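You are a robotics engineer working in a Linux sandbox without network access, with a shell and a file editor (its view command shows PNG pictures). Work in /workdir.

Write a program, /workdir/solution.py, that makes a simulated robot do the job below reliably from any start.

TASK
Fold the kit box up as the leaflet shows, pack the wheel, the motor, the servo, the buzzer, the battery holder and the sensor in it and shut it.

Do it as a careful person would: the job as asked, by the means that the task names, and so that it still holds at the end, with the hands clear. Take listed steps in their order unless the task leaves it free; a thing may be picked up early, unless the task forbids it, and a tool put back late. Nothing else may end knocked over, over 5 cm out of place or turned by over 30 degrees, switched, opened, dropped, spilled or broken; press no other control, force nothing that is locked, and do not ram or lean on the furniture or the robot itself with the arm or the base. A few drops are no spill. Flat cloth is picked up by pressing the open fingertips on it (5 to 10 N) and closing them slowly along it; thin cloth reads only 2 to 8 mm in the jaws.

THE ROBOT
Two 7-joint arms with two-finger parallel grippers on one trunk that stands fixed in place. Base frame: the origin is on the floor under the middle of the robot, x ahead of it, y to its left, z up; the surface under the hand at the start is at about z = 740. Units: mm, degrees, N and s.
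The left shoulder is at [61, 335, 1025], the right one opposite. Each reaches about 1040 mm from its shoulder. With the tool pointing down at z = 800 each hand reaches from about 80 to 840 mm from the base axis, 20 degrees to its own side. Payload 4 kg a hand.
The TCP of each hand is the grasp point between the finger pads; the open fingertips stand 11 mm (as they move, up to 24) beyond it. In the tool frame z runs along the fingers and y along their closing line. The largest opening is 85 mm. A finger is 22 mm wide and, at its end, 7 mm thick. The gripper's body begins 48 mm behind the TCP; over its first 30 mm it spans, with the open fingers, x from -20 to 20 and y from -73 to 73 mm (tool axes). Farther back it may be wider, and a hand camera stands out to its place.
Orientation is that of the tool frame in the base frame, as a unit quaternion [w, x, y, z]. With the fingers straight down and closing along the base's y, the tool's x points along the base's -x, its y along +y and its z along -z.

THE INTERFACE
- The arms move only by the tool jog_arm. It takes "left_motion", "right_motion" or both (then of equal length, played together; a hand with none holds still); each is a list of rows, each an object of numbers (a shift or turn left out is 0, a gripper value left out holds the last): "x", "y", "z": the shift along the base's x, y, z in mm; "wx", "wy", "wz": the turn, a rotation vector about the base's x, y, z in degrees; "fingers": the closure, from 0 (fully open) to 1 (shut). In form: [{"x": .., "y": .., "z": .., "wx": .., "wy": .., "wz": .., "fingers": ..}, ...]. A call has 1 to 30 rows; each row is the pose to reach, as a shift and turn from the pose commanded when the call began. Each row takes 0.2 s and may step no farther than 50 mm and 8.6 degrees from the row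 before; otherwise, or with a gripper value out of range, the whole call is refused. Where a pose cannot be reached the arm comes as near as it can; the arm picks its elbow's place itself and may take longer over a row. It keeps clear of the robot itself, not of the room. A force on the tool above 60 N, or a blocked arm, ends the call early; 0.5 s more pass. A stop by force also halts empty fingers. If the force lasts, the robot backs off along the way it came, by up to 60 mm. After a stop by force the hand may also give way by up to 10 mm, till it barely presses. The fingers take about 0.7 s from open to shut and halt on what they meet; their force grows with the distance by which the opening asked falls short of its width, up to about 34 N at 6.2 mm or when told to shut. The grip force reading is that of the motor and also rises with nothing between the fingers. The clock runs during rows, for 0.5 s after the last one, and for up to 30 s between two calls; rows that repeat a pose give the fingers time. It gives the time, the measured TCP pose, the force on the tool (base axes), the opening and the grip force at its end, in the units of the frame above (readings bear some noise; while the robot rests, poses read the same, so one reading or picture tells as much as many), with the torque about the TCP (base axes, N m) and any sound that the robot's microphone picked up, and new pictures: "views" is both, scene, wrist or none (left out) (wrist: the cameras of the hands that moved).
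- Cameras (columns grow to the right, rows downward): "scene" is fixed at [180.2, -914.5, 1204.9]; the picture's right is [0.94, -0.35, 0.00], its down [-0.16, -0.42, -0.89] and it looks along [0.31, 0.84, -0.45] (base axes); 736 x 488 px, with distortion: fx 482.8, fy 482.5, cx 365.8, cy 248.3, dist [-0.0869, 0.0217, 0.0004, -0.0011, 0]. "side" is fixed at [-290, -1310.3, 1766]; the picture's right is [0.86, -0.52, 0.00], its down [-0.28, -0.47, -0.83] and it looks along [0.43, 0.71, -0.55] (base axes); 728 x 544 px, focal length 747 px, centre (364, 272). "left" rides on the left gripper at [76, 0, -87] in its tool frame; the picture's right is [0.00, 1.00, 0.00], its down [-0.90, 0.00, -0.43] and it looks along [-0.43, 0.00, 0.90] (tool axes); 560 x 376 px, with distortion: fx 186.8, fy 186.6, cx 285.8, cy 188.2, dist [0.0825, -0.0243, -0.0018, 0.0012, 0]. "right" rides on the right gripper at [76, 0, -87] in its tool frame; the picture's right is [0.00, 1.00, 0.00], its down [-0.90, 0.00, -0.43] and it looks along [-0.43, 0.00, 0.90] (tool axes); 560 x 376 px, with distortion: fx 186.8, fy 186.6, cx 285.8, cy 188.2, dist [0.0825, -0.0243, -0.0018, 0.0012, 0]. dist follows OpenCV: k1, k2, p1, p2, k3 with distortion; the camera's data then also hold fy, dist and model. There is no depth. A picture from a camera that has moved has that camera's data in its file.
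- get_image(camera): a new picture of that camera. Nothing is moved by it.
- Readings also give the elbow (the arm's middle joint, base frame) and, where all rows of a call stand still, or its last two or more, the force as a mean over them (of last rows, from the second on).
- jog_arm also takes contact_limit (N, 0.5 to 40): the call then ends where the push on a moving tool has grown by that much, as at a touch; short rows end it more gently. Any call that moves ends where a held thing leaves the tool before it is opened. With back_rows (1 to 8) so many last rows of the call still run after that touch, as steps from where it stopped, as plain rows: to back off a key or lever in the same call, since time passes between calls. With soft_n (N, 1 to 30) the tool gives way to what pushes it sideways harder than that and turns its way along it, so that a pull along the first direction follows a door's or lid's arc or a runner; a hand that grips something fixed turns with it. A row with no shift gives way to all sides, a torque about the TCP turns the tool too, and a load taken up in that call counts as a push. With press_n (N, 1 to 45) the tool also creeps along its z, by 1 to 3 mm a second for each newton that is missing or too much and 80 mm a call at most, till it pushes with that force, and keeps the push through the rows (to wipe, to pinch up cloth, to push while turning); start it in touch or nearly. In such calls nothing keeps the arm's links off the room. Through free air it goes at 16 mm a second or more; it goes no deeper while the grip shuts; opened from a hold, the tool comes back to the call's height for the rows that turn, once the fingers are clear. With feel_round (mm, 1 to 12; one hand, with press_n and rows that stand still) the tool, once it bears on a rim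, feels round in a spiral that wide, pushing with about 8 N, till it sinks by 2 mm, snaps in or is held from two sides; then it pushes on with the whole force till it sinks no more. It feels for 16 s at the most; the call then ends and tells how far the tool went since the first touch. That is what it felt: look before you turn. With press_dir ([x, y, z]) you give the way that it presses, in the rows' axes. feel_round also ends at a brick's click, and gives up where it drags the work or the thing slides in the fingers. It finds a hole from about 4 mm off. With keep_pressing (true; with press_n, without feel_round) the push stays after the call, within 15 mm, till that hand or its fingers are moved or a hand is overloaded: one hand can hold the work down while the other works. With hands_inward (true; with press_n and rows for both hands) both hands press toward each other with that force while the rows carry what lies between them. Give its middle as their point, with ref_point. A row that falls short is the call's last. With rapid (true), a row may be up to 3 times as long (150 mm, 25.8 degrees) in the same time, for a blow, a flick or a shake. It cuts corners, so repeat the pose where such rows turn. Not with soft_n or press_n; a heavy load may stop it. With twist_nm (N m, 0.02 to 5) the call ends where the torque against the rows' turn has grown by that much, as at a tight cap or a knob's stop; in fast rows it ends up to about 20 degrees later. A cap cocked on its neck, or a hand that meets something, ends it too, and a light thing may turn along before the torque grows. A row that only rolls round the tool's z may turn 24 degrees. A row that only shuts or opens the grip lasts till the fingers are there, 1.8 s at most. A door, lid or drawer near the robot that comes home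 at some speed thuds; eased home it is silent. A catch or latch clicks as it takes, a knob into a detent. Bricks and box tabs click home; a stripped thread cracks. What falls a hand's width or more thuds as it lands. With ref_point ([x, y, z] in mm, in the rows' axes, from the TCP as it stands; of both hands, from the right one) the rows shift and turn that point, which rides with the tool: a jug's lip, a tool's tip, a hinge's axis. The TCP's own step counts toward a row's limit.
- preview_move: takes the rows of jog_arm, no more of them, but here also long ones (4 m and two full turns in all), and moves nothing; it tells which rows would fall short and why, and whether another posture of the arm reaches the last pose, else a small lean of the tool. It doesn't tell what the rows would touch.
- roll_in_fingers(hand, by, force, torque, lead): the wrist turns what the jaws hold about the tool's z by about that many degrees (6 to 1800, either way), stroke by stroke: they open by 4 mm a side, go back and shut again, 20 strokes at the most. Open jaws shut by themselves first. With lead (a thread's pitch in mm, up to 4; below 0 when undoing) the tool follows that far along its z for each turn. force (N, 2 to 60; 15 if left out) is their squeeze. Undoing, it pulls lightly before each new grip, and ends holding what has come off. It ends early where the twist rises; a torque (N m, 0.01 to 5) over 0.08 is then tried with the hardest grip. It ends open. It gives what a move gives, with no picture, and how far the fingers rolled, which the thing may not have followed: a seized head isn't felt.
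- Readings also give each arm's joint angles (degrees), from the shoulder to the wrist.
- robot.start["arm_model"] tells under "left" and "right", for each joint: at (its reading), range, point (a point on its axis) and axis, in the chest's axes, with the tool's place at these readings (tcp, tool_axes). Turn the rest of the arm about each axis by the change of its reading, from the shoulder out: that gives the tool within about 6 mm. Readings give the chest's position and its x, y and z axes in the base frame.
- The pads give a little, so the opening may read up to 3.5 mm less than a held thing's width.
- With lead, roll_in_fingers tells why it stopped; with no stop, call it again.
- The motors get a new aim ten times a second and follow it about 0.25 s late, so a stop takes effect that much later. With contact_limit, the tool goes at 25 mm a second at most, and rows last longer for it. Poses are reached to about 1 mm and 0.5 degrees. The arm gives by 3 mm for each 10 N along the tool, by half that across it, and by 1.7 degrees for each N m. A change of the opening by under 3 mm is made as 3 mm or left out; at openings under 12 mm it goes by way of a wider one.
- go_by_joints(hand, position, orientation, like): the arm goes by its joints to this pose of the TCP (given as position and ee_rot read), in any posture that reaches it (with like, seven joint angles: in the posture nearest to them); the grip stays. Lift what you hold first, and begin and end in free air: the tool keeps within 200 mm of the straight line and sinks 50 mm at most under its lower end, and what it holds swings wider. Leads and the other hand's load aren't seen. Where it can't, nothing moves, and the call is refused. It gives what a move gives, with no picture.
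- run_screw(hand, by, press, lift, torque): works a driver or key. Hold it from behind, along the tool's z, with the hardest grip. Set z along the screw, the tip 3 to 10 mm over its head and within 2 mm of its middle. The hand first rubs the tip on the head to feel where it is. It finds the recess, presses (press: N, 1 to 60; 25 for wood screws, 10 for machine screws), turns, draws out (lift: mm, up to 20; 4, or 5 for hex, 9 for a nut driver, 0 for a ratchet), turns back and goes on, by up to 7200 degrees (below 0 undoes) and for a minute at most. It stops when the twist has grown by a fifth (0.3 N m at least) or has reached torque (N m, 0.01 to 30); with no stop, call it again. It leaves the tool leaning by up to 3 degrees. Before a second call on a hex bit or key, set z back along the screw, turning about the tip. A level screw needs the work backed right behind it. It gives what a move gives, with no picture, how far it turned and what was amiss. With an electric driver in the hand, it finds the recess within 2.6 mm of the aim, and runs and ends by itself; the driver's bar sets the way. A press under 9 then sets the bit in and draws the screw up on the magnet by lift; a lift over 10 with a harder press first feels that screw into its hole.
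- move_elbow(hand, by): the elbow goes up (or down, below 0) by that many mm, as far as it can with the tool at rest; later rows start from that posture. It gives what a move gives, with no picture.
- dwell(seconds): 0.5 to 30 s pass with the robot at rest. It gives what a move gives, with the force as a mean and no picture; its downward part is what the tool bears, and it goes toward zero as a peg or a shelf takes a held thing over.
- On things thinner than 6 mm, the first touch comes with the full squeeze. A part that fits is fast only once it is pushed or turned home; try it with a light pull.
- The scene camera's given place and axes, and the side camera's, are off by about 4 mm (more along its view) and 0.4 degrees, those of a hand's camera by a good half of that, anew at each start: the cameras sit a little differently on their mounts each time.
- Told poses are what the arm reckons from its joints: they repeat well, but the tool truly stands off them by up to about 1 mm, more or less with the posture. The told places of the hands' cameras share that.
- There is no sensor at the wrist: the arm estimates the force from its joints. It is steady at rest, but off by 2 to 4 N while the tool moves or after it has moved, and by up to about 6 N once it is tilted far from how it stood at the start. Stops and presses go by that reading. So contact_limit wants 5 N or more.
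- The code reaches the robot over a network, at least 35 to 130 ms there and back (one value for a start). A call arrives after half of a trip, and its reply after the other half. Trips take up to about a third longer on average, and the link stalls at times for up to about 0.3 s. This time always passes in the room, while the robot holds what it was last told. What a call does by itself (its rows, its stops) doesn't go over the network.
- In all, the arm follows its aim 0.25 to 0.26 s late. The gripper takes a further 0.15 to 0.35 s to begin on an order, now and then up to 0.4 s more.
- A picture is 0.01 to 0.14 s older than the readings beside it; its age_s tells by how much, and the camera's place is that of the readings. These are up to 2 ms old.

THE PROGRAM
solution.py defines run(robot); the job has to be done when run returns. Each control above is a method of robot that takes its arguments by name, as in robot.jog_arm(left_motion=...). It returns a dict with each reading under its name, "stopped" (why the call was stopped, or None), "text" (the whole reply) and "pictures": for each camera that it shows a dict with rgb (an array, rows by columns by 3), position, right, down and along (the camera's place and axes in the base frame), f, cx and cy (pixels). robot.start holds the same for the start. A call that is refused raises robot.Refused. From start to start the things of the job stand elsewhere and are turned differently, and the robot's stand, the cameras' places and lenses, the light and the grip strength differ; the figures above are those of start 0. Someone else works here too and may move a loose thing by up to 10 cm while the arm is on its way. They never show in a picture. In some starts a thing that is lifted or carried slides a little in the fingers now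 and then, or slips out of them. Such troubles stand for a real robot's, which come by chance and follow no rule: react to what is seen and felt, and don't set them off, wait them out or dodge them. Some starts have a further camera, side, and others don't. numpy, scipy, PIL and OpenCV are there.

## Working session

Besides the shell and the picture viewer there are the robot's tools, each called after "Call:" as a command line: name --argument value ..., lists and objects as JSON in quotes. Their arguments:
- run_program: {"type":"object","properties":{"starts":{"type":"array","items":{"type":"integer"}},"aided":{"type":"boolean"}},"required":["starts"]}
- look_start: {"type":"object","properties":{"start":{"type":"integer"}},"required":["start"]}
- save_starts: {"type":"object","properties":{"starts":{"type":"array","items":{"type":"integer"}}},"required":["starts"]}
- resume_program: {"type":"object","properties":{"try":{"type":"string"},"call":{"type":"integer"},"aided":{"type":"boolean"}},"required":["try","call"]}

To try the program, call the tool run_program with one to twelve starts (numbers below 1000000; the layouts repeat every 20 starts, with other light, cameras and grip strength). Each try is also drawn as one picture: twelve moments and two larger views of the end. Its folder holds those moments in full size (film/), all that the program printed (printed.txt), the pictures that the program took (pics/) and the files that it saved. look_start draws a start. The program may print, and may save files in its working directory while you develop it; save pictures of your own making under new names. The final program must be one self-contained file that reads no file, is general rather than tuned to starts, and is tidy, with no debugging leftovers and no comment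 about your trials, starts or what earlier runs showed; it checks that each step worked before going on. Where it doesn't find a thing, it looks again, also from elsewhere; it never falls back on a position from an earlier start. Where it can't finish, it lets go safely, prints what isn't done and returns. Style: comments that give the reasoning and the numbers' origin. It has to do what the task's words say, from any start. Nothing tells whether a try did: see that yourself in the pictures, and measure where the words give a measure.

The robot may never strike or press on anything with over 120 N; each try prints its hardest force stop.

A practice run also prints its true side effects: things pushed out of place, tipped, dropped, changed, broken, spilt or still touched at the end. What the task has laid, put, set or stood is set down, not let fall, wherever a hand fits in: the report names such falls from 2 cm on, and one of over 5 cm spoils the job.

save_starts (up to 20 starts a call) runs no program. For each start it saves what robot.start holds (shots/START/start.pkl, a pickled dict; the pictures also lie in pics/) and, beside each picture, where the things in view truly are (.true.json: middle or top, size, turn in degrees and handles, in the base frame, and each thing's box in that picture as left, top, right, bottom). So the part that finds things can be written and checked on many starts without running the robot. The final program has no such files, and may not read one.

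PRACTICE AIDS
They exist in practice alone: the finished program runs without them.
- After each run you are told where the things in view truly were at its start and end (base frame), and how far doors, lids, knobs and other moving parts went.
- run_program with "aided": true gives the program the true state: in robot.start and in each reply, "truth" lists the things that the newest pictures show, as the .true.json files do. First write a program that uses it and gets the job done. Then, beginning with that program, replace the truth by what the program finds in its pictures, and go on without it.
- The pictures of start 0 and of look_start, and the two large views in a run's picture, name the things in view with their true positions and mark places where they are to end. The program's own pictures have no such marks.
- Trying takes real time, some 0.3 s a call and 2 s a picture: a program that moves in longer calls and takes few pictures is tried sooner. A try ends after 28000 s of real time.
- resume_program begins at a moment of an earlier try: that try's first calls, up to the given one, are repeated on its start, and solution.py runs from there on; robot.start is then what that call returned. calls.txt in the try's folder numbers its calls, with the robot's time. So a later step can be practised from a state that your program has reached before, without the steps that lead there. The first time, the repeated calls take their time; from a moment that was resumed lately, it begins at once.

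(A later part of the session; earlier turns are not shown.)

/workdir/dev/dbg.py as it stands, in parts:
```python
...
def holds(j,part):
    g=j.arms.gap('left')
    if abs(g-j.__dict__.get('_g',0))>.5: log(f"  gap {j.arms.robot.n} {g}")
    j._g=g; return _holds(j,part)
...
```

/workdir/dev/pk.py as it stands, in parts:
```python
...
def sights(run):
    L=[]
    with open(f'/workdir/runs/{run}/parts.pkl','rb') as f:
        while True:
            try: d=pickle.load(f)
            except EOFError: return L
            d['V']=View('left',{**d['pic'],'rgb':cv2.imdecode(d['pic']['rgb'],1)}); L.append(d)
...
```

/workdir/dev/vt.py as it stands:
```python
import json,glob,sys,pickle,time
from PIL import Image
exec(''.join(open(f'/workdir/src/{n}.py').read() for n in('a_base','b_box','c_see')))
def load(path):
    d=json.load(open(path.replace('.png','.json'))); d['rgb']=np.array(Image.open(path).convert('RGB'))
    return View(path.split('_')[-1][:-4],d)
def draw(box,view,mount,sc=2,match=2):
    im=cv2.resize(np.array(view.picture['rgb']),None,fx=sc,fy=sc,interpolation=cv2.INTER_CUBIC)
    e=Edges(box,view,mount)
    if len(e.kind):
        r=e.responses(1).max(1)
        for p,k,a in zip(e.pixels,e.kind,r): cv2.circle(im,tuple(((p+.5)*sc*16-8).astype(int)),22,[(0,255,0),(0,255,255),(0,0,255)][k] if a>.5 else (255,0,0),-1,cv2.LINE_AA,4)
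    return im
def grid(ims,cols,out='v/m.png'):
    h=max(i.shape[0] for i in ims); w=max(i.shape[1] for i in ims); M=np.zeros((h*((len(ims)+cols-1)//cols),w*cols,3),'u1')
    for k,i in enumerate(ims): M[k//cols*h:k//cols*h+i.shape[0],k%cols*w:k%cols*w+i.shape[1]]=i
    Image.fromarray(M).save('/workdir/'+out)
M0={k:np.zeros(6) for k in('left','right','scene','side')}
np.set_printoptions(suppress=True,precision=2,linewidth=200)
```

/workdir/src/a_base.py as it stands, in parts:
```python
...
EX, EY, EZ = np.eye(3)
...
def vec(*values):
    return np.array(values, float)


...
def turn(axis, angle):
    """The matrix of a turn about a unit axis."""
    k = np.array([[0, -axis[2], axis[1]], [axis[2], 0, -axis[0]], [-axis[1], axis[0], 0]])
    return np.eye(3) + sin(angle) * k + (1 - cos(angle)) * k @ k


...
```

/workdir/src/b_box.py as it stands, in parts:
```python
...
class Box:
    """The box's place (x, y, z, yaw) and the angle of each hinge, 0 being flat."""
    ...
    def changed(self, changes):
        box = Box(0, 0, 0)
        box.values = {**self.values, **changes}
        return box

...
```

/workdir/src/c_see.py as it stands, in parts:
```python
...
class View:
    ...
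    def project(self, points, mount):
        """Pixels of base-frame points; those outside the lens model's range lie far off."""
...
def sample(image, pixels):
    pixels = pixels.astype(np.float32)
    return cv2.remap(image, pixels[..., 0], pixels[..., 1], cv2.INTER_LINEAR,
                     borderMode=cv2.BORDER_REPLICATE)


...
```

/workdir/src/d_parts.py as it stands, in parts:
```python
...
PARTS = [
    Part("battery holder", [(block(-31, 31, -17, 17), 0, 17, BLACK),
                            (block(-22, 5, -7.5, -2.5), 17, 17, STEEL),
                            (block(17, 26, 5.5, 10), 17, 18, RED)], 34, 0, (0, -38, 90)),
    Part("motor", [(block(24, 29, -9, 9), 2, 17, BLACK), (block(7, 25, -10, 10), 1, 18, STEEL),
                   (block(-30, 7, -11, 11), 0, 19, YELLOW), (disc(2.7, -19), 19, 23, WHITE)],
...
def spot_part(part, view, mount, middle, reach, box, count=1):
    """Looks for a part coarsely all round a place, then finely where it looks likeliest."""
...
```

```bash
cd /workdir && cat mkd mk lg sm; cat dev/dbg.py; cat dev/pk.py dev/lk.py dev/ed.py dev/vs.py; ls dev runs | tail -120
```

```text
#!/bin/bash
# mkd [until] [verbose steps] [run_dir step]
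cd /workdir; cat src/[a-z]_*.py dev/dbg.py > solution.py
echo "UNTIL='$1'; VERBOSE='$2'.split(',')" >> solution.py
if [ -n "$3" ]; then python3 - "$3" "$4" >> solution.py <<'P'
import pickle,sys
n,b=pickle.load(open(f'runs/{sys.argv[1]}/states.pkl','rb'))[sys.argv[2]]
print(f"RESUME=({sys.argv[2]!r},{n},{b!r})"); print('resume at call',n,file=sys.stderr)
P
fi
python3 -m py_compile solution.py
#!/bin/bash
cd /workdir; cat "$@" > solution.py; python3 -m py_compile solution.py
#!/bin/bash
cd /workdir; date; n=${2:-$(ls runs|tail -1|cut -d_ -f1)}; for d in runs/${n}*; do echo "=== $d"; cut -c1-${1:-200} $d/log.txt; done
#!/usr/bin/env python3
# brief of the logs: only what is unusual
import sys,glob,re
n=sys.argv[1] if len(sys.argv)>1 else sorted(glob.glob('/workdir/runs/*'))[-1].split('/')[-1][:3]
for d in sorted(glob.glob(f'/workdir/runs/{n}*')):
    print('===',d.split('/')[-1]); step=''; last=None; oor=0
    for l in open(d+'/log.txt'):
        l=l.rstrip(); show=True
        if l.startswith('#'):
            step=l.split()[1]; show='finished' in l
        elif l.startswith('  look'):
            m=re.search(r'd\[(.*?)\]',l); dd=list(map(float,m.group(1).split(','))); m=re.search(r'err\[(.*?)\]',l); e=list(map(float,m.group(1).split(','))) if m else [0]*3
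            q=float(re.search(r'q([\d.]+)',l).group(1)); pairs=[(int(a),int(b)) for a,b in re.findall(r'=(-?\d+)/(-?\d+)',l)]; un=re.findall(r'\((\S+) (-?\d+)\)',l)
            usual=dict(top=(88,96),inner=(83,92),flap=(-12,64),lid=(20,34),back=(10,48),front=(20,55)); odd=[k for k,v in un if not(k.startswith('ear') and (-32<=int(v)<=0 or 82<=int(v)<=91) or k in usual and usual[k][0]<=int(v)<=usual[k][1] or k.startswith('wing') and 85<=int(v)<=95)]
            show=max(abs(e[0]),abs(e[1]))>3.5 or abs(e[2])>1.3 or q<.6 or any(abs(a-b)>9 for a,b in pairs) or odd or (max(map(abs,dd[:2]))>6 and step not in('room','far')) or step=='press'
            l=re.sub(r' \((\S+) (-?\d+)\)',lambda m:m.group(0) if m.group(1) in odd else '',l)
        elif l.startswith('  see'):
            m=re.search(r'r\d+ ([\d.]+) .*err\[(.*?)\]',l); show=not m or float(m.group(1))<.6 or max(abs(float(x)) for x in m.group(2).split(','))>5; l=re.sub(r"NONE \{.*'centre': (\[.*?\]).*'tilt': (\d+).*",r'NONE \1 tilt \2',l)
        elif l.startswith('  gap'): show=abs(float(l.split()[2])-dict(bat=34,mot=22,buz=30,sen=22,whe=50,ser=42).get(step[5:],0))>1.5
        elif 'STOP' in l: show=not('held thing' in l and not step.startswith('pack') or 'as much as was asked' in l and re.search(r'row 1[6-9]',l))
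        elif 'out of reach' in l:
            oor+=1; show=last!=step; last=step; l=re.sub(r'out of reach.*?\(row \d+:','OOR',l).replace(' (1 is at the shoulder)','')
        elif 'click, click' in l or 'clicks 2' in l or re.search(r'pinched 9\.[0-5]',l) or re.match(r'0\.[7-9]\d+ ',l): show=False
        if show: print(f'[{step}]',l.strip()[:170])


import pickle, base64, time, traceback
LOG=None
def log(*a):
    global LOG
    if LOG is None: LOG=open('log.txt','w',buffering=1)
    print(*a,file=LOG)
SH={'left side':('side',1),'right side':('side',-1),'left front ear':('ear',1,1),'right front ear':('ear',-1,1),'left back ear':('ear',1,-1),'right back ear':('ear',-1,-1),'front wall':'front','wall top':'top','inner wall':'inner','back wall':'back','lid':'lid','left lid wing':('wing',1),'right lid wing':('wing',-1),'lid flap':'flap'}
def short(k): return k if isinstance(k,str) else k[0]+''.join('+' if x>0 else '-' for x in k[1:])
class Spy:
    def __init__(s,robot,n=0): s.r=robot; s.start=robot.start; s.Refused=robot.Refused; s.n=n; s.T={}; s.things={}; s.peak=0; s.t=0; s.verbose=0
    def __getattr__(s,name):
        def call(**k):
            try: r=getattr(s.r,name)(**k)
            except s.r.Refused as e: s.n+=1; log('  REFUSED',s.n,name,str(e)[:200]); raise
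            s.n+=1; s.t=r.get('t',s.t)
            t=r.get('truth') or []
            if isinstance(t,dict): t=t.get('things',t)
            for x in t:
                s.things[x['name']]=x
                if x['name']=='kit box': s.T.update(x=x['centre'][0],y=x['centre'][1],yaw=wrap(x['yaw']-180))
                elif x['name'][8:] in SH: s.T[SH[x['name'][8:]]]=x['now']
            known=('taken','stops so far','left_','right_','chest','truth','text','pictures','stopped','left joints allow','right joints allow')
            for key,v in r.items():
                if key!='t' and not key.startswith(known): log('  NOTE',s.n,key[:50],':',str(v)[:130])
            if r.get('stopped'): log('  STOP',s.n,r['stopped'][:110])
            if name!='get_image':
                F={h:np.linalg.norm(r[h+'_ft_force']) for h in HANDS if h not in s.job.arms.holding}
                s.peak=max([s.peak,*F.values()])
                if s.verbose:
                    old=s.__dict__.get('vT',{}); s.verbose=0
                    for c in CAMS:
                        try: p=s.get_image(camera=c)['pictures'][c]; cv2.imwrite(f'v{s.n}_{c}.png',np.asarray(p['rgb'])[...,::-1])
                        except s.r.Refused: pass
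                    s.verbose=1; s.vT={**old,**s.T}
                    log('   ',s.n,name[:3],*[f"{h[0]}{np.round(r[h+'_ft_force']).astype(int).tolist()}g{r[h+'_finger_gap']:.0f}".replace(', ',',') for h in HANDS],*[f"{short(h)}={v:.0f}" for h,v in s.vT.items() if abs(v-old.get(h,999))>1])
            return r
        return call
def state(j): return {k:v for k,v in vars(j).items() if k not in('arms','box')}|dict(box=j.box and j.box.values,aim={h:vars(p) for h,p in j.arms.aim.items()},holding=dict(j.arms.holding),kin={h:vars(k) for h,k in j.arms.kinematics.items()})
def restore(robot,blob):
    d=pickle.loads(base64.b64decode(blob)); j=Job.__new__(Job); a=j.arms=Arms.__new__(Arms)
    a.robot,a.reading,a.heard=robot,robot.start,''; a.aim={h:Pose(**p) for h,p in d.pop('aim').items()}; a.holding=d.pop('holding'); a.kinematics={}
    for h,k in d.pop('kin').items(): a.kinematics[h]=Kinematics.__new__(Kinematics); vars(a.kinematics[h]).update(k)
    j.box=Box(0,0,0).changed(d.pop('box')); vars(j).update(d); return j
_look=Job.look
def look(j,views,*hinges,**kw):
    r=j.arms.robot; before=dict(j.box.values); out=_look(j,views,*hinges,**kw); T=dict(r.T); r.T.clear()
    with open('looks.pkl','ab') as f: pickle.dump(dict(n=r.n,step=r.step,before=before,after=j.box.values,T=T,hinges=hinges,kw=kw,mounts=j.mounts,views=[(v.camera,{k:(cv2.imencode('.png',np.asarray(x))[1] if k=='rgb' else x) for k,x in v.picture.items()}) for v in views]),f)
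    b=j.box; d=vec(*[b[k]-before[k] for k in('x','y','yaw')]).round(1)
    log(f"  look {r.n} {b['x']:.0f},{b['y']:.0f},{b['yaw']:.1f} d{d.tolist()}",f"err{vec(*[b[k]-T[k] for k in('x','y','yaw')]).round(1).tolist()}" if 'x' in T else '',f"q{out:.2f}",*[f"{short(h)}={b[h]:.0f}"+(f"/{T[h]:.0f}" if h in T else '') for h in hinges],*[f"({short(h)} {T[h]:.0f})" for h in HINGES if h in T and h not in hinges and abs(T[h]-b[h])>3])
    return out
Job.look=look
_rec=Job.recognise
def recognise(j,part,view,middle,reach):
    r=j.arms.robot; t0=time.time(); s=_rec(j,part,view,middle,reach); t=r.things.get(part.name)
    with open('parts.pkl','ab') as f: pickle.dump(dict(n=r.n,name=part.name,middle=middle,reach=reach,box=j.box.values,things=dict(r.things),mount=j.mounts['left'],pic={k:(cv2.imencode('.png',np.asarray(x))[1] if k=='rgb' else x) for k,x in view.picture.items()}),f)
    e=''
    if t and s: e=f"err{((s.place-t['centre'][:2])@turn(EZ,t['yaw'])[:2,:2]).round(1).tolist()},{wrap(s.yaw-t['yaw'],180):.0f} z{t['foot_top_z'][0]-TABLE:.0f} tilt{t['tilt']}"
    if s and s.ground==FLOOR: e+=f" in box {((s.place-j.box.origin[:2])@j.box.axes[:2,:2]).round().tolist()}"
    log(f"  see {r.n} {part.name[:3]} r{reach}",f"{s.score:.2f} {s.place.round().tolist()} g{s.ground[0]:.0f}" if s else f'NONE {t}',e)
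    return s
Job.recognise=recognise
_holds=Job.holds
def holds(j,part):
    g=j.arms.gap('left')
    if abs(g-j.__dict__.get('_g',0))>.5: log(f"  gap {j.arms.robot.n} {g}")
    j._g=g; return _holds(j,part)
Job.holds=holds
CAMS=('scene','side'); FROM=None; RESUME=None; UNTIL=None; VERBOSE=()
def run(robot):
    spy=Spy(robot,RESUME[1] if RESUME else 0); j=restore(spy,RESUME[2]) if RESUME else Job(spy); spy.job=j; S={}; t0=time.time()
    todo=steps(j)
    if RESUME: todo=todo[[n for n,_ in todo].index(FROM or RESUME[0]):]
    try:
        for name,f in todo:
            S[name]=(spy.n,base64.b64encode(pickle.dumps(state(j))).decode()); pickle.dump(S,open('states.pkl','wb'))
            if name==UNTIL: break
            spy.step=name; spy.peak=0; spy.verbose=name in VERBOSE; n0=spy.n; log(f'# {name} call {n0} t={spy.t:.0f} real {time.time()-t0:.0f}'); out=f()
            if spy.peak>25: log('  peak',round(spy.peak))
        log('# finished',spy.n,spy.t,round(time.time()-t0))
    except Exception: log('FAIL',traceback.format_exc()[-600:])
exec(open('/workdir/dev/vt.py').read()); exec(open('/workdir/src/d_parts.py').read())
PN={p.name:p for p in PARTS}
def sights(run):
    L=[]
    with open(f'/workdir/runs/{run}/parts.pkl','rb') as f:
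        while True:
            try: d=pickle.load(f)
            except EOFError: return L
            d['V']=View('left',{**d['pic'],'rgb':cv2.imdecode(d['pic']['rgb'],1)}); L.append(d)
if __name__=='__main__' and len(sys.argv)>2 and sys.argv[0].endswith('pk.py'):
    grid([d['V'].picture['rgb'] for d in sights(sys.argv[1]) if str(d['n']) in sys.argv[2:]],2)
# lk.py run n1 n2 ... : draw the looks
exec(open('/workdir/dev/vt.py').read())
def looks(run):
    L=[]
    with open(f'/workdir/runs/{run}/looks.pkl','rb') as f:
        while True:
            try: d=pickle.load(f)
            except EOFError: return L
            d['V']=[View(c,{**p,'rgb':cv2.imdecode(p['rgb'],1)}) for c,p in d['views']]; d['box']=Box(0,0,0).changed(d['after']); L.append(d)
if __name__=='__main__':
    L=looks(sys.argv[1]); ims=[]
    for d in L:
        if str(d['n']) in sys.argv[2:]:
            ims+=[draw(d['box'],v,d['mounts'][v.camera],sc=1.5) for v in d['V']]
    grid(ims,2)
class Ed:
    def __init__(s,p): s.p='/workdir/src/'+p+'.py'; s.s=open(s.p).read()
    def r(s,a,b):
        assert s.s.count(a)>=1,a
        s.s=s.s.replace(a,b); return s
    def between(s,a,b,new):
        i=s.s.index(a); j=s.s.index(b,i+1) if b else len(s.s); s.s=s.s[:i]+new+s.s[j:]; return s
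    def w(s): open(s.p,'w').write(s.s)
# vs.py run cam x0 y0 x1 y1 scale cols [nmin nmax]
import sys,glob,cv2,numpy as np
run=glob.glob(f'/workdir/runs/{sys.argv[1]}*')[0]; cam=sys.argv[2]; x0,y0,x1,y1=map(int,sys.argv[3:7]); sc=float(sys.argv[7]); cols=int(sys.argv[8])
lo,hi=(map(int,sys.argv[9:11]) if len(sys.argv)>9 else (0,9999))
fs=sorted(glob.glob(f'{run}/v*_{cam}.png'),key=lambda f:int(f.split('/v')[-1].split('_')[0])); ims=[]
for f in fs:
    n=int(f.split('/v')[-1].split('_')[0])
    if lo<=n<=hi:
        i=cv2.resize(cv2.imread(f)[y0:y1,x0:x1],None,fx=sc,fy=sc,interpolation=cv2.INTER_CUBIC); cv2.putText(i,str(n),(3,14),0,.5,(0,255,255),1); ims.append(i)
ims+=[ims[0]*0]*(-len(ims)%cols); cv2.imwrite('/workdir/v/m.png',np.vstack([np.hstack(ims[k:k+cols]) for k in range(0,len(ims),cols)]))
dbg.py
dry.py
e1.py
e10.py
e11.py
e12.py
e13.py
e14.py
e15.py
e16.py
e17.py
e18.py
e19.py
e2.py
e20.py
e21.py
e22.py
e23.py
e24.py
e25.py
e3.py
e4.py
e5.py
e6.py
e7.py
e8.py
e9.py
ed.py
lib0.py
lib1.py
lib2.py
lib3.py
lib4.py
lk.py
mont.py
o1.py
pk.py
reach.py
t1.py
t2.py
t3.py
t4.py
t5.py
t6.py
tr.py
vis.py
vs.py
vt.py

runs:
002_start12
003_start0
004_start0
005_start4
006_start4
007_start4
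008_start4
009_start4
010_start17
011_start17
012_start17
013_start4
014_start4
015_start4
016_start4
017_start4
018_start4
019_start4
020_start4
021_start4
022_start4
023_start4
024_start4
025_start4
026_start4
027_start4
028_start4
029_start4
030_start4
031_start4
032_start4
033_start4
034_start4
035_start4
036_start4
037_start4
038_start4
039_start4
040_start4
041_start4
042_start4
043_start4
044_start4
045_start0
045_start1
045_start13
045_start16
045_start2
045_start6
046_start18
046_start6
047_start6
048_start18
049_start18
049_start6
050_start18
051_start18
052_start18
053_start18
054_start18
055_start18
056_start18
057_start0
057_start1
057_start11
057_start14
057_start16
057_start2
057_start3
057_start8
```

View /workdir/start0/pics/000_scene.png

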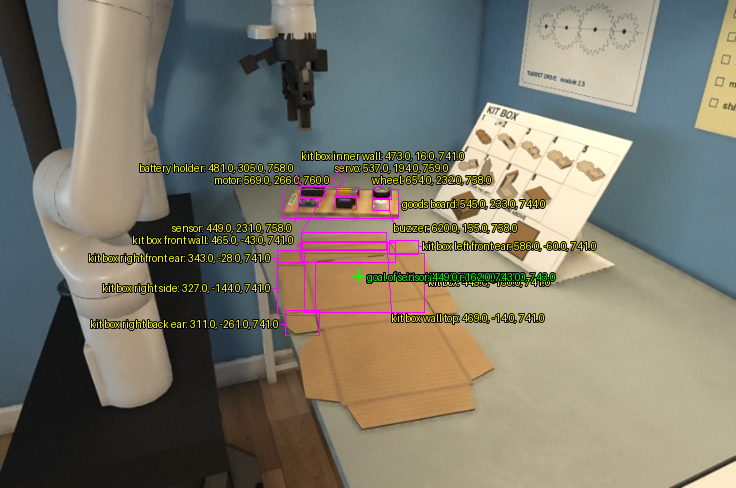

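```bash
cd /workdir && cat dev/vt.py; cat runs/057_start0/log.txt | cut -c1-170; ls runs/057_start0 shots | head -60
```

```text
import json,glob,sys,pickle,time
from PIL import Image
exec(''.join(open(f'/workdir/src/{n}.py').read() for n in('a_base','b_box','c_see')))
def load(path):
    d=json.load(open(path.replace('.png','.json'))); d['rgb']=np.array(Image.open(path).convert('RGB'))
    return View(path.split('_')[-1][:-4],d)
def draw(box,view,mount,sc=2,match=2):
    im=cv2.resize(np.array(view.picture['rgb']),None,fx=sc,fy=sc,interpolation=cv2.INTER_CUBIC)
    e=Edges(box,view,mount)
    if len(e.kind):
        r=e.responses(1).max(1)
        for p,k,a in zip(e.pixels,e.kind,r): cv2.circle(im,tuple(((p+.5)*sc*16-8).astype(int)),22,[(0,255,0),(0,255,255),(0,0,255)][k] if a>.5 else (255,0,0),-1,cv2.LINE_AA,4)
    return im
def grid(ims,cols,out='v/m.png'):
    h=max(i.shape[0] for i in ims); w=max(i.shape[1] for i in ims); M=np.zeros((h*((len(ims)+cols-1)//cols),w*cols,3),'u1')
    for k,i in enumerate(ims): M[k//cols*h:k//cols*h+i.shape[0],k%cols*w:k%cols*w+i.shape[1]]=i
    Image.fromarray(M).save('/workdir/'+out)
M0={k:np.zeros(6) for k in('left','right','scene','side')}
np.set_printoptions(suppress=True,precision=2,linewidth=200)
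# find call 0 t=0 real 0
0.8517857142857143 144.0 [-0.08 -0.06  0.36  0.91  0.98 -1.6 ]
  look 9 449,-161,-7.6 d[-0.1, 0.1, -0.0] err[0.4, -0.6, 0.4] q0.89
# aim call 9 t=20 real 13
0.7862969004893964 [-0.05 -0.05  0.02 -0.07  1.55  2.6 ]
# room call 16 t=43 real 24
  look 22 433,-145,-3.0 d[13.8, -5.1, -3.0] err[0.3, -0.1, -0.0] q0.82
# hold call 22 t=54 real 34
  look 28 434,-146,-3.1 d[0.5, -0.6, -0.1] err[0.8, -0.8, -0.1] q0.86
# far call 28 t=62 real 42
  STOP 38 stopped in row 5 (right hand): the held thing left the tool; the commanded pose is now the measured one
  look 46 453,-147,-5.3 d[-6.5, -1.0, -2.2] err[0.5, 0.2, -0.3] q0.83 side+=86/86
  look 52 454,-148,-5.4 d[0.8, -0.9, -0.1] err[0.3, 0.3, 0.6] q0.84 side+=86/86
# near call 52 t=103 real 80
  look 65 456,-148,-4.5 d[1.3, -0.3, 0.9] err[-0.4, -0.0, 0.5] q0.77 side-=85/85 side+=86/86 (ear-- -12) (ear-+ -12)
# backears call 65 t=129 real 104
  look 85 455,-148,-4.7 d[-0.1, -0.0, -0.1] err[0.4, -0.1, 0.3] q0.83 side-=85/85 side+=91/86 ear+-=82/86 ear--=83/86 (ear-+ -12)
# swap call 85 t=184 real 157
  look 90 455,-147,-4.6 d[-0.7, 1.6, 0.1] err[0.7, 0.5, 0.4] q0.79 side-=85/85 side+=90/86 (ear-- 86) (ear-+ -12) (ear+- 86)
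  look 96 454,-147,-4.7 d[-0.7, -0.0, -0.1] err[-0.0, 0.5, 0.3] q0.67 side-=85/85 side+=90/86 (ear-- 86) (ear-+ -12) (ear+- 86)
# frontears call 96 t=198 real 169
  look 118 454,-146,-4.6 d[0.2, 0.2, 0.1] err[0.2, -0.4, 0.4] q0.69 side-=86/86 side+=87/87 ear++=85/86 ear-+=88/86 (ear+- 86)
# frontup call 118 t=261 real 226
  look 130 455,-147,-4.7 d[0.6, -0.4, -0.2] err[0.8, 0.2, 0.3] q0.66 front=50/49 inner=2/1 (ear+- 86) (ear++ 90)
# crease call 130 t=291 real 254
  look 141 455,-147,-4.7 d[-0.1, 0.1, -0.0] err[0.7, -0.7, 0.3] q0.88 front=34/30 top=50/54 inner=-1/1 (ear+- 86)
# roll call 141 t=315 real 277
  pinched 9.2
  NOTE 154 heard : click, click
  clicks 2
# swap2 call 155 t=345 real 307
  look 162 453,-147,-4.6 d[-1.9, 0.1, 0.2] err[-0.2, -0.6, 0.4] q0.87 side-=91/90 side+=89/90 (ear+- 86) (ear++ 90)
  look 168 454,-147,-4.6 d[0.9, -0.1, 0.0] err[0.7, -0.7, 0.4] q0.96 (top 94) (inner 85) (ear++ 90)
# back call 168 t=369 real 323
# shift call 178 t=400 real 349
  look 181 454,-148,-4.4 d[0.2, -1.2, 0.1] err[-0.1, -1.9, 0.6] q0.83 back=45 lid=27/57 (top 94) (inner 85) (ear++ 90)
  look 196 455,-197,-0.0 d[0.4, -2.0, -0.0] err[0.4, -1.0, -0.0] q0.82 back=42 lid=27 (top 93) (inner 86) (ear++ 90)
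# wing1 call 196 t=422 real 364
  look 206 456,-197,0.1 d[0.8, -0.1, 0.1] err[0.2, -0.1, 0.1] q0.82 back=43 lid=23 wing+=72/70 (top 93) (inner 86) (flap -9) (ear++ 90)
# pinch1 call 206 t=444 real 385
  look 220 456,-200,0.0 d[-0.1, -2.9, -0.0] err[0.2, -2.0, 0.0] q0.51 back=43 lid=24 wing+=90/158 (top 93) (inner 86) (flap -7) (ear+- 86) (ear++ 90)
# wing-1 call 220 t=489 real 422
  look 230 454,-201,1.4 d[-1.9, -1.0, 1.3] err[-1.7, -3.0, 1.4] q0.60 back=44 lid=23 wing-=72/71 (top 93) (inner 86) (flap -9) (ear+- 86) (ear++ 90)
# pinch-1 call 230 t=511 real 438
  STOP 238 stopped in row 1 (right hand): the held thing left the tool; the commanded pose is now the measured one
  look 245 457,-198,0.4 d[2.5, 3.0, -1.0] err[-0.2, 1.0, 0.4] q0.57 back=44 lid=23 wing-=94/160 (inner 86) (flap -6) (ear+- 86) (ear++ 90)
# flap call 245 t=539 real 464
  look 258 457,-198,-0.2 d[-0.2, -0.3, -0.6] err[-0.4, 0.7, -0.2] q0.77 back=16 lid=29/26 flap=54/59 (inner 86) (ear+- 86) (ear++ 90)
# free call 260 t=568 real 495
  look 271 456,-120,-0.0 d[-0.7, -0.1, -0.0] err[-0.2, -0.1, -0.0] q0.93 side-=90/90 side+=89/90 back=16 lid=25 (flap 59) (ear+- 86) (ear++ 90)
# pack-bat call 271 t=582 real 505
  see 274 bat r280 0.88 [480.0, 306.0] g9 err[-1.7, 0.4],0 z9 tilt0
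  see 277 bat r25 0.84 [479.0, 307.0] g9 err[-2.6, 0.7],1 z9 tilt0
  gap 282 34.0
  STOP 286 stopped in row 19 (left hand): the force on the tool changed by as much as was asked; the commanded pose now l
  look 292 456,-118,0.0 d[0.1, 1.7, 0.0] err[-0.0, 1.6, 0.0] q0.77 (flap 59) (ear+- 86) (ear++ 90)
  see 292 bat r100 0.64 [455.0, -161.0] g3 err[0.4, -0.3],-3 z3 tilt0 in box [-1.0, -43.0]
# pack-mot call 292 t=636 real 569
  see 295 mot r280 0.85 [570.0, 267.0] g9 err[0.3, 0.8],0 z9 tilt0
  see 298 mot r25 0.77 [564.0, 269.0] g9 err[-5.8, 1.0],1 z9 tilt0
  gap 303 22.0
  STOP 307 stopped in row 19 (left hand): the force on the tool changed by as much as was asked; the commanded pose now l
  look 313 456,-118,0.0 d[0.1, -0.0, -0.0] err[0.0, 1.6, 0.0] q0.78 (flap 59) (ear+- 86) (ear++ 90)
  see 313 mot r100 0.80 [459.0, -86.0] g3 err[0.5, 0.2],0 z3 tilt0 in box [3.0, 32.0]
# pack-buz call 313 t=696 real 638
  see 316 buz r280 0.65 [620.0, 155.0] g9 err[0.4, 0.0],11 z9 tilt0
  see 319 buz r25 0.85 [620.0, 155.0] g9 err[0.4, 0.0],-2 z9 tilt0
  gap 324 30.0
  STOP 328 stopped in row 19 (left hand): the force on the tool changed by as much as was asked; the commanded pose now l
  look 334 456,-118,-0.0 d[-0.1, 0.1, -0.0] err[-0.1, 1.7, -0.0] q0.78 (flap 59) (ear+- 86) (ear++ 90)
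  see 334 buz r100 0.85 [413.0, -72.0] g3 err[0.1, -0.3],0 z3 tilt0 in box [-43.0, 46.0]
# pack-sen call 334 t=754 real 701
  see 337 sen r280 0.82 [447.0, 232.0] g9 err[-2.0, 0.1],0 z9 tilt0
  see 340 sen r25 0.80 [446.0, 233.0] g9 err[-3.5, 0.8],0 z9 tilt0
  gap 345 22.0
  STOP 349 stopped in row 19 (left hand): the force on the tool changed by as much as was asked; the commanded pose now l
  look 355 456,-118,-0.0 d[0.3, 0.0, -0.0] err[0.2, 1.7, -0.0] q0.77 (flap 59) (ear+- 86) (ear++ 90)
  see 355 sen r100 0.71 [504.0, -77.0] g3 err[-0.9, 0.6],0 z3 tilt0 in box [47.0, 41.0]
# pack-whe call 355 t=810 real 755
  see 358 whe r280 NONE {'name': 'wheel', 'centre': [654.0, 232.0, 758.0], 'size': [50.0, 50.0, 18.0], 'yaw': -114.0, 'tilt': 0, 'foot_top_z': [749.0, 767.0]} 
  see 361 whe r280 0.80 [654.0, 233.0] g9 err[-0.8, -0.7],82 z9 tilt0
  see 364 whe r25 0.75 [654.0, 232.0] g9 err[-0.1, -0.5],72 z9 tilt0
  gap 369 50.0
  STOP 370 stopped in row 9 (left hand): the held thing left the tool; the commanded pose is now the measured one
  gap 371 0.0
  look 375 456,-118,-0.0 d[-0.3, 0.2, -0.0] err[-0.1, 1.9, -0.0] q0.78 (flap 59) (ear+- 86) (ear++ 90)
  see 375 whe r100 NONE {'name': 'wheel', 'centre': [532.0, 107.0, 749.0], 'size': [50.0, 50.0, 18.0], 'yaw': -80.0, 'tilt': 0, 'foot_top_z': [740.0, 758.0]} 
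  see 378 whe r280 0.71 [532.0, 113.0] g9 err[-6.1, 1.2],6 z0 tilt0
  see 381 whe r25 0.56 [530.0, 112.0] g9 err[-5.6, -0.9],50 z0 tilt0
  gap 386 49.6
  STOP 390 stopped in row 18 (left hand): the force on the tool changed by as much as was asked; the commanded pose now l
  look 396 456,-118,-0.0 d[0.2, -0.2, -0.0] err[0.2, 1.7, -0.0] q0.77 (flap 59) (ear+- 86) (ear++ 90)
  see 396 whe r100 0.73 [406.0, -142.0] g3 err[0.1, 0.1],-15 z3 tilt0 in box [-50.0, -24.0]
# pack-ser call 396 t=929 real 885
  see 399 ser r280 0.85 [536.0, 194.0] g9 err[-1.0, -0.1],1 z9 tilt0
  see 402 ser r25 NONE {'name': 'servo', 'centre': [621.0, 211.0, 759.0], 'size': [54.0, 42.0, 20.0], 'yaw': -28.0, 'tilt': 0, 'foot_top_z': [749.0, 769.0]} 
  look 406 456,-118,-0.0 d[-0.1, -0.0, 0.0] err[0.1, 1.7, -0.0] q0.77 (flap 59) (ear+- 86) (ear++ 90)
  see 406 ser r100 NONE {'name': 'servo', 'centre': [621.0, 211.0, 759.0], 'size': [54.0, 42.0, 20.0], 'yaw': -28.0, 'tilt': 0, 'foot_top_z': [749.0, 769.0]} 
  see 409 ser r280 0.82 [620.0, 212.0] g9 err[-1.6, 0.1],-1 z9 tilt0
  see 412 ser r25 0.86 [620.0, 212.0] g9 err[-1.6, 0.1],0 z9 tilt0
  gap 417 42.0
  STOP 421 stopped in row 19 (left hand): the force on the tool changed by as much as was asked; the commanded pose now l
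  look 427 456,-118,-0.0 d[0.1, -0.0, -0.0] err[0.2, 1.7, -0.0] q0.77 (flap 59) (ear+- 86) (ear++ 90)
  see 427 ser r100 NONE {'name': 'servo', 'centre': [511.0, -145.0, 753.0], 'size': [54.0, 42.0, 20.0], 'yaw': 0.0, 'tilt': 0, 'foot_top_z': [743.0, 763.0]} 
  see 430 ser r280 NONE {'name': 'servo', 'centre': [511.0, -145.0, 753.0], 'size': [54.0, 42.0, 20.0], 'yaw': 0.0, 'tilt': 0, 'foot_top_z': [743.0, 763.0]} 
  see 433 ser r280 NONE {'name': 'servo', 'centre': [511.0, -145.0, 753.0], 'size': [54.0, 42.0, 20.0], 'yaw': 0.0, 'tilt': 0, 'foot_top_z': [743.0, 763.0]} 
  see 436 ser r280 NONE {'name': 'servo', 'centre': [511.0, -145.0, 753.0], 'size': [54.0, 42.0, 20.0], 'yaw': 0.0, 'tilt': 0, 'foot_top_z': [743.0, 763.0]} 
  see 439 ser r280 NONE {'name': 'servo', 'centre': [511.0, -145.0, 753.0], 'size': [54.0, 42.0, 20.0], 'yaw': 0.0, 'tilt': 0, 'foot_top_z': [743.0, 763.0]} 
  see 442 ser r280 NONE {'name': 'servo', 'centre': [511.0, -145.0, 753.0], 'size': [54.0, 42.0, 20.0], 'yaw': 0.0, 'tilt': 0, 'foot_top_z': [743.0, 763.0]} 
  see 445 ser r280 NONE {'name': 'servo', 'centre': [511.0, -145.0, 753.0], 'size': [54.0, 42.0, 20.0], 'yaw': 0.0, 'tilt': 0, 'foot_top_z': [743.0, 763.0]} 
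FAIL ()
                                                                                                                                              ~^^
  File "solution.py", line 1355, in <lambda>
    S += [("pack-" + p.name[:3], lambda p=p: j.pack(p)) for p in PARTS]
                                             ~~~~~~^^^
  File "solution.py", line 1320, in pack
    put = self.pick_up(part, self.search(part))
                             ~~~~~~~~~~~^^^^^^
  File "solution.py", line 1252, in search
    raise GiveUp(f"the {part.name} isn't to be seen")
<run_path>.GiveUp: the servo isn't to be seen

runs/057_start0:
calls.txt
film
film.png
log.txt
looks.pkl
parts.pkl
pics
printed.txt
solution.py
states.pkl

shots:
0
1
10
11
12
13
14
15
16
17
18
19
2
3
4
5
6
7
8
9
```

```bash
cd /workdir && cat > dev/p1.py <<'E'
exec(open('/workdir/dev/pk.py').read())
ims=[]
for run in sorted(glob.glob('runs/057*')):
    L=sights(run[5:])
    d=[d for d in L if d['name']=='servo' and d['reach']==100 and d['things']['servo']['foot_top_z'][0]==743]
    if d:
        d=d[0]; im=d['V'].picture['rgb']; ims.append(cv2.resize(im[60:330,130:440],None,fx=1.5,fy=1.5,interpolation=cv2.INTER_CUBIC)); print(run,d['n'])
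grid(ims,4)
E
python3 dev/p1.py
```

```text
runs/057_start0 427
runs/057_start1 417
runs/057_start11 404
runs/057_start14 398
runs/057_start16 399
runs/057_start2 389
runs/057_start3 419
runs/057_start8 412
```

View /workdir/v/m.png

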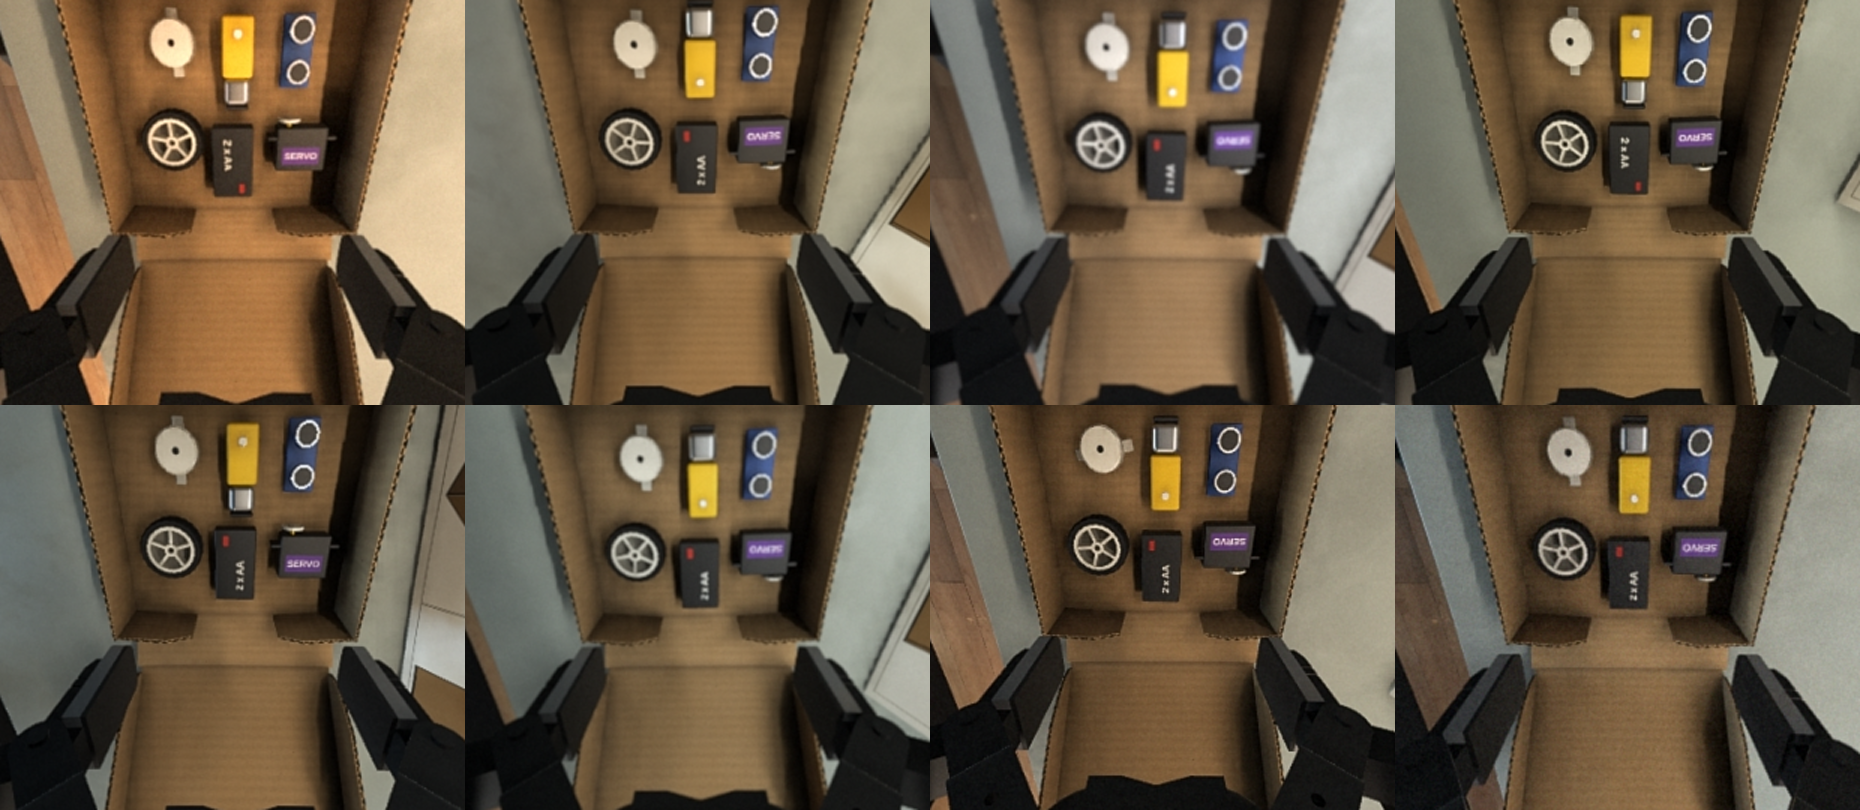

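```bash
cd /workdir && cat > dev/p2.py <<'E'
exec(open('/workdir/dev/pk.py').read())
D=[d|{'run':run[5:]} for run in sorted(glob.glob('runs/057*')) for d in sights(run[5:])]
print(len(D))
rows=[]
for p in PARTS:
    acc={}
    for d in D:
        t=d['things'].get(p.name)
        if not t or d['name']!=p.name or d['reach']==280 or t['tilt']>2: continue
        s=np.arange(-40,40.1,.33); x,y=np.meshgrid(s,s[::-1]); P=np.stack([x,y,0*x],-1)@turn(EZ,t['yaw']).T+vec(*t['centre'][:2],t['foot_top_z'][0]+min(p.height,20 if p.name!='motor' else 19))
        px=d['V'].project(P,d['mount'])
        if not d['V'].holds(px).all(): continue
        if np.linalg.norm(vec(*t['centre'][:2])-d['middle'])>d['reach']: continue
        acc.setdefault((d['reach'],),[]).append(sample(np.float32(d['V'].picture['rgb']),px))
    r=[np.median(acc[k],0).astype('u1') for k in sorted(acc)]
    print(p.name,[len(acc[k]) for k in sorted(acc)],t and t['size'])
    rows.append(r[:2])
grid([r[0] for r in rows]+[r[1] for r in rows],6)
E
python3 dev/p2.py
```

```text
222
battery holder [9, 8] [62.0, 34.0, 18.0]
motor [9, 8] [61.0, 22.0, 23.0]
buzzer [9, 8] [44.0, 30.0, 18.0]
sensor [8, 8] [48.0, 22.0, 18.0]
wheel [10, 8] [50.0, 50.0, 18.0]
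servo [12, 8] [54.0, 42.0, 20.0]
```

View /workdir/v/m.png

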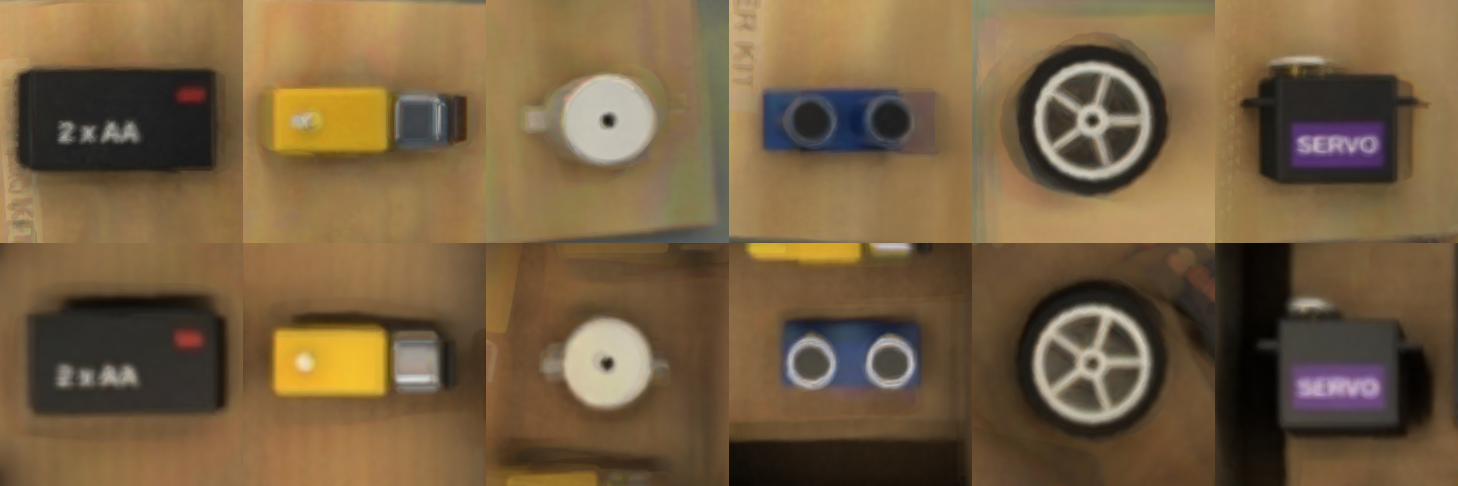

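```bash
cd /workdir && grep -h -A6 -E "held thing left" runs/057*/log.txt | awk '/STOP/{s=$0} /gap/{g=$0} /see.*r100/{print substr(s,1,40), g, substr($0,1,170)}' ; grep -E "in box" runs/057*/log.txt | awk '{print $1,$4,$6,$(NF-1),$NF}' | sed 's/runs.057_start//; s/.log.txt://' | tr '\n' ';'
```

```text
  STOP 370 stopped in row 9 (left hand):   gap 371 0.0   see 375 whe r100 NONE {'name': 'wheel', 'centre': [532.0, 107.0, 749.0], 'size': [50.0, 50.0, 18.0], 'yaw': -80.0, 'tilt': 0, 'foot_top_z': [740.0, 758.0]} 
  STOP 370 stopped in row 2 (left hand):   gap 371 0.0   see 375 whe r100 NONE {'name': 'wheel', 'centre': [461.0, 31.0, 749.0], 'size': [50.0, 50.0, 18.0], 'yaw': -65.0, 'tilt': 0, 'foot_top_z': [740.0, 758.0]} 
  STOP 330 stopped in row 11 (left hand)   gap 331 0.0   see 335 buz r100 NONE {'name': 'buzzer', 'centre': [470.0, 83.0, 749.0], 'size': [44.0, 30.0, 18.0], 'yaw': 162.0, 'tilt': 0, 'foot_top_z': [740.0, 758.0]} 
  STOP 350 stopped in row 16 (left hand)   gap 346 29.6   see 356 buz r100 0.85 [413.0, -71.0] g3 err[1.1, 0.2],2 z3 tilt0 in box [-44.0, 47.0]
  STOP 383 stopped in row 10 (left hand)   gap 384 0.0   see 388 ser r100 NONE {'name': 'servo', 'centre': [468.0, 83.0, 750.0], 'size': [54.0, 42.0, 20.0], 'yaw': 173.0, 'tilt': 0, 'foot_top_z': [740.0, 760.0]} 
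0 bat 0.64 [-1.0, -43.0];0 mot 0.80 [3.0, 32.0];0 buz 0.85 [-43.0, 46.0];0 sen 0.71 [47.0, 41.0];0 whe 0.73 [-50.0, -24.0];1 bat 0.75 [-1.0, -40.0];1 mot 0.77 [3.0, 42.0];1 buz 0.85 [-44.0, 45.0];1 sen 0.63 [48.0, 46.0];1 whe 0.81 [-54.0, -24.0];1 ser 0.63 [52.0, -25.0];1 ser 0.76 [56.0, -25.0];1 ser 0.82 [42.0, -50.0];11 bat 0.61 [-3.0, -47.0];11 mot 0.79 [4.0, 37.0];11 buz 0.85 [-44.0, 45.0];11 sen 0.66 [47.0, 41.0];11 whe 0.73 [-56.0, -25.0];14 bat 0.69 [-1.0, -41.0];14 mot 0.80 [3.0, 33.0];14 buz 0.84 [-43.0, 47.0];14 sen 0.67 [47.0, 43.0];14 whe 0.79 [-54.0, -25.0];14 ser 0.56 [49.0, -27.0];14 ser 0.73 [56.0, -26.0];14 ser 0.80 [46.0, -52.0];16 bat 0.69 [-3.0, -38.0];16 mot 0.75 [4.0, 33.0];16 buz 0.84 [-43.0, 46.0];16 sen 0.62 [48.0, 45.0];16 whe 0.78 [-54.0, -24.0];16 ser 0.62 [51.0, -26.0];16 ser 0.81 [56.0, -26.0];16 ser 0.78 [43.0, -53.0];2 bat 0.67 [-3.0, -46.0];2 mot 0.75 [3.0, 37.0];2 buz 0.86 [-42.0, 47.0];2 sen 0.68 [47.0, 42.0];2 whe 0.78 [-55.0, -24.0];3 bat 0.70 [-2.0, -44.0];3 mot 0.82 [3.0, 37.0];3 buz 0.85 [-44.0, 47.0];3 sen 0.69 [47.0, 41.0];3 whe 0.75 [-54.0, -24.0];8 bat 0.63 [-3.0, -45.0];8 mot 0.76 [3.0, 39.0];8 buz 0.83 [-44.0, 46.0];8 sen 0.65 [47.0, 40.0];8 whe 0.75 [-54.0, -24.0];
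```

```bash
cd /workdir && cat > dev/p3.py <<'E'
exec(open('/workdir/dev/pk.py').read())
D=[d|{'run':run[5:]} for run in sorted(glob.glob('runs/057*')) for d in sights(run[5:])]
d=[d for d in D if d['reach']==280][0]
box=Box(0,0,0).changed(d['box'])
for reach in (280,100,25):
    t0=time.time(); s=spot_part(PARTS[0],d['V'],d['mount'],d['middle'],reach,box,3); print(reach,time.time()-t0)
ims=[d['V'].picture['rgb'] for d in D if d['reach']==280 and d['name'].startswith('bat')][:6]
grid(ims,3)
E
python3 dev/p3.py
```

```text
280 2.8672826290130615
100 1.7982699871063232
25 1.5961673259735107
```

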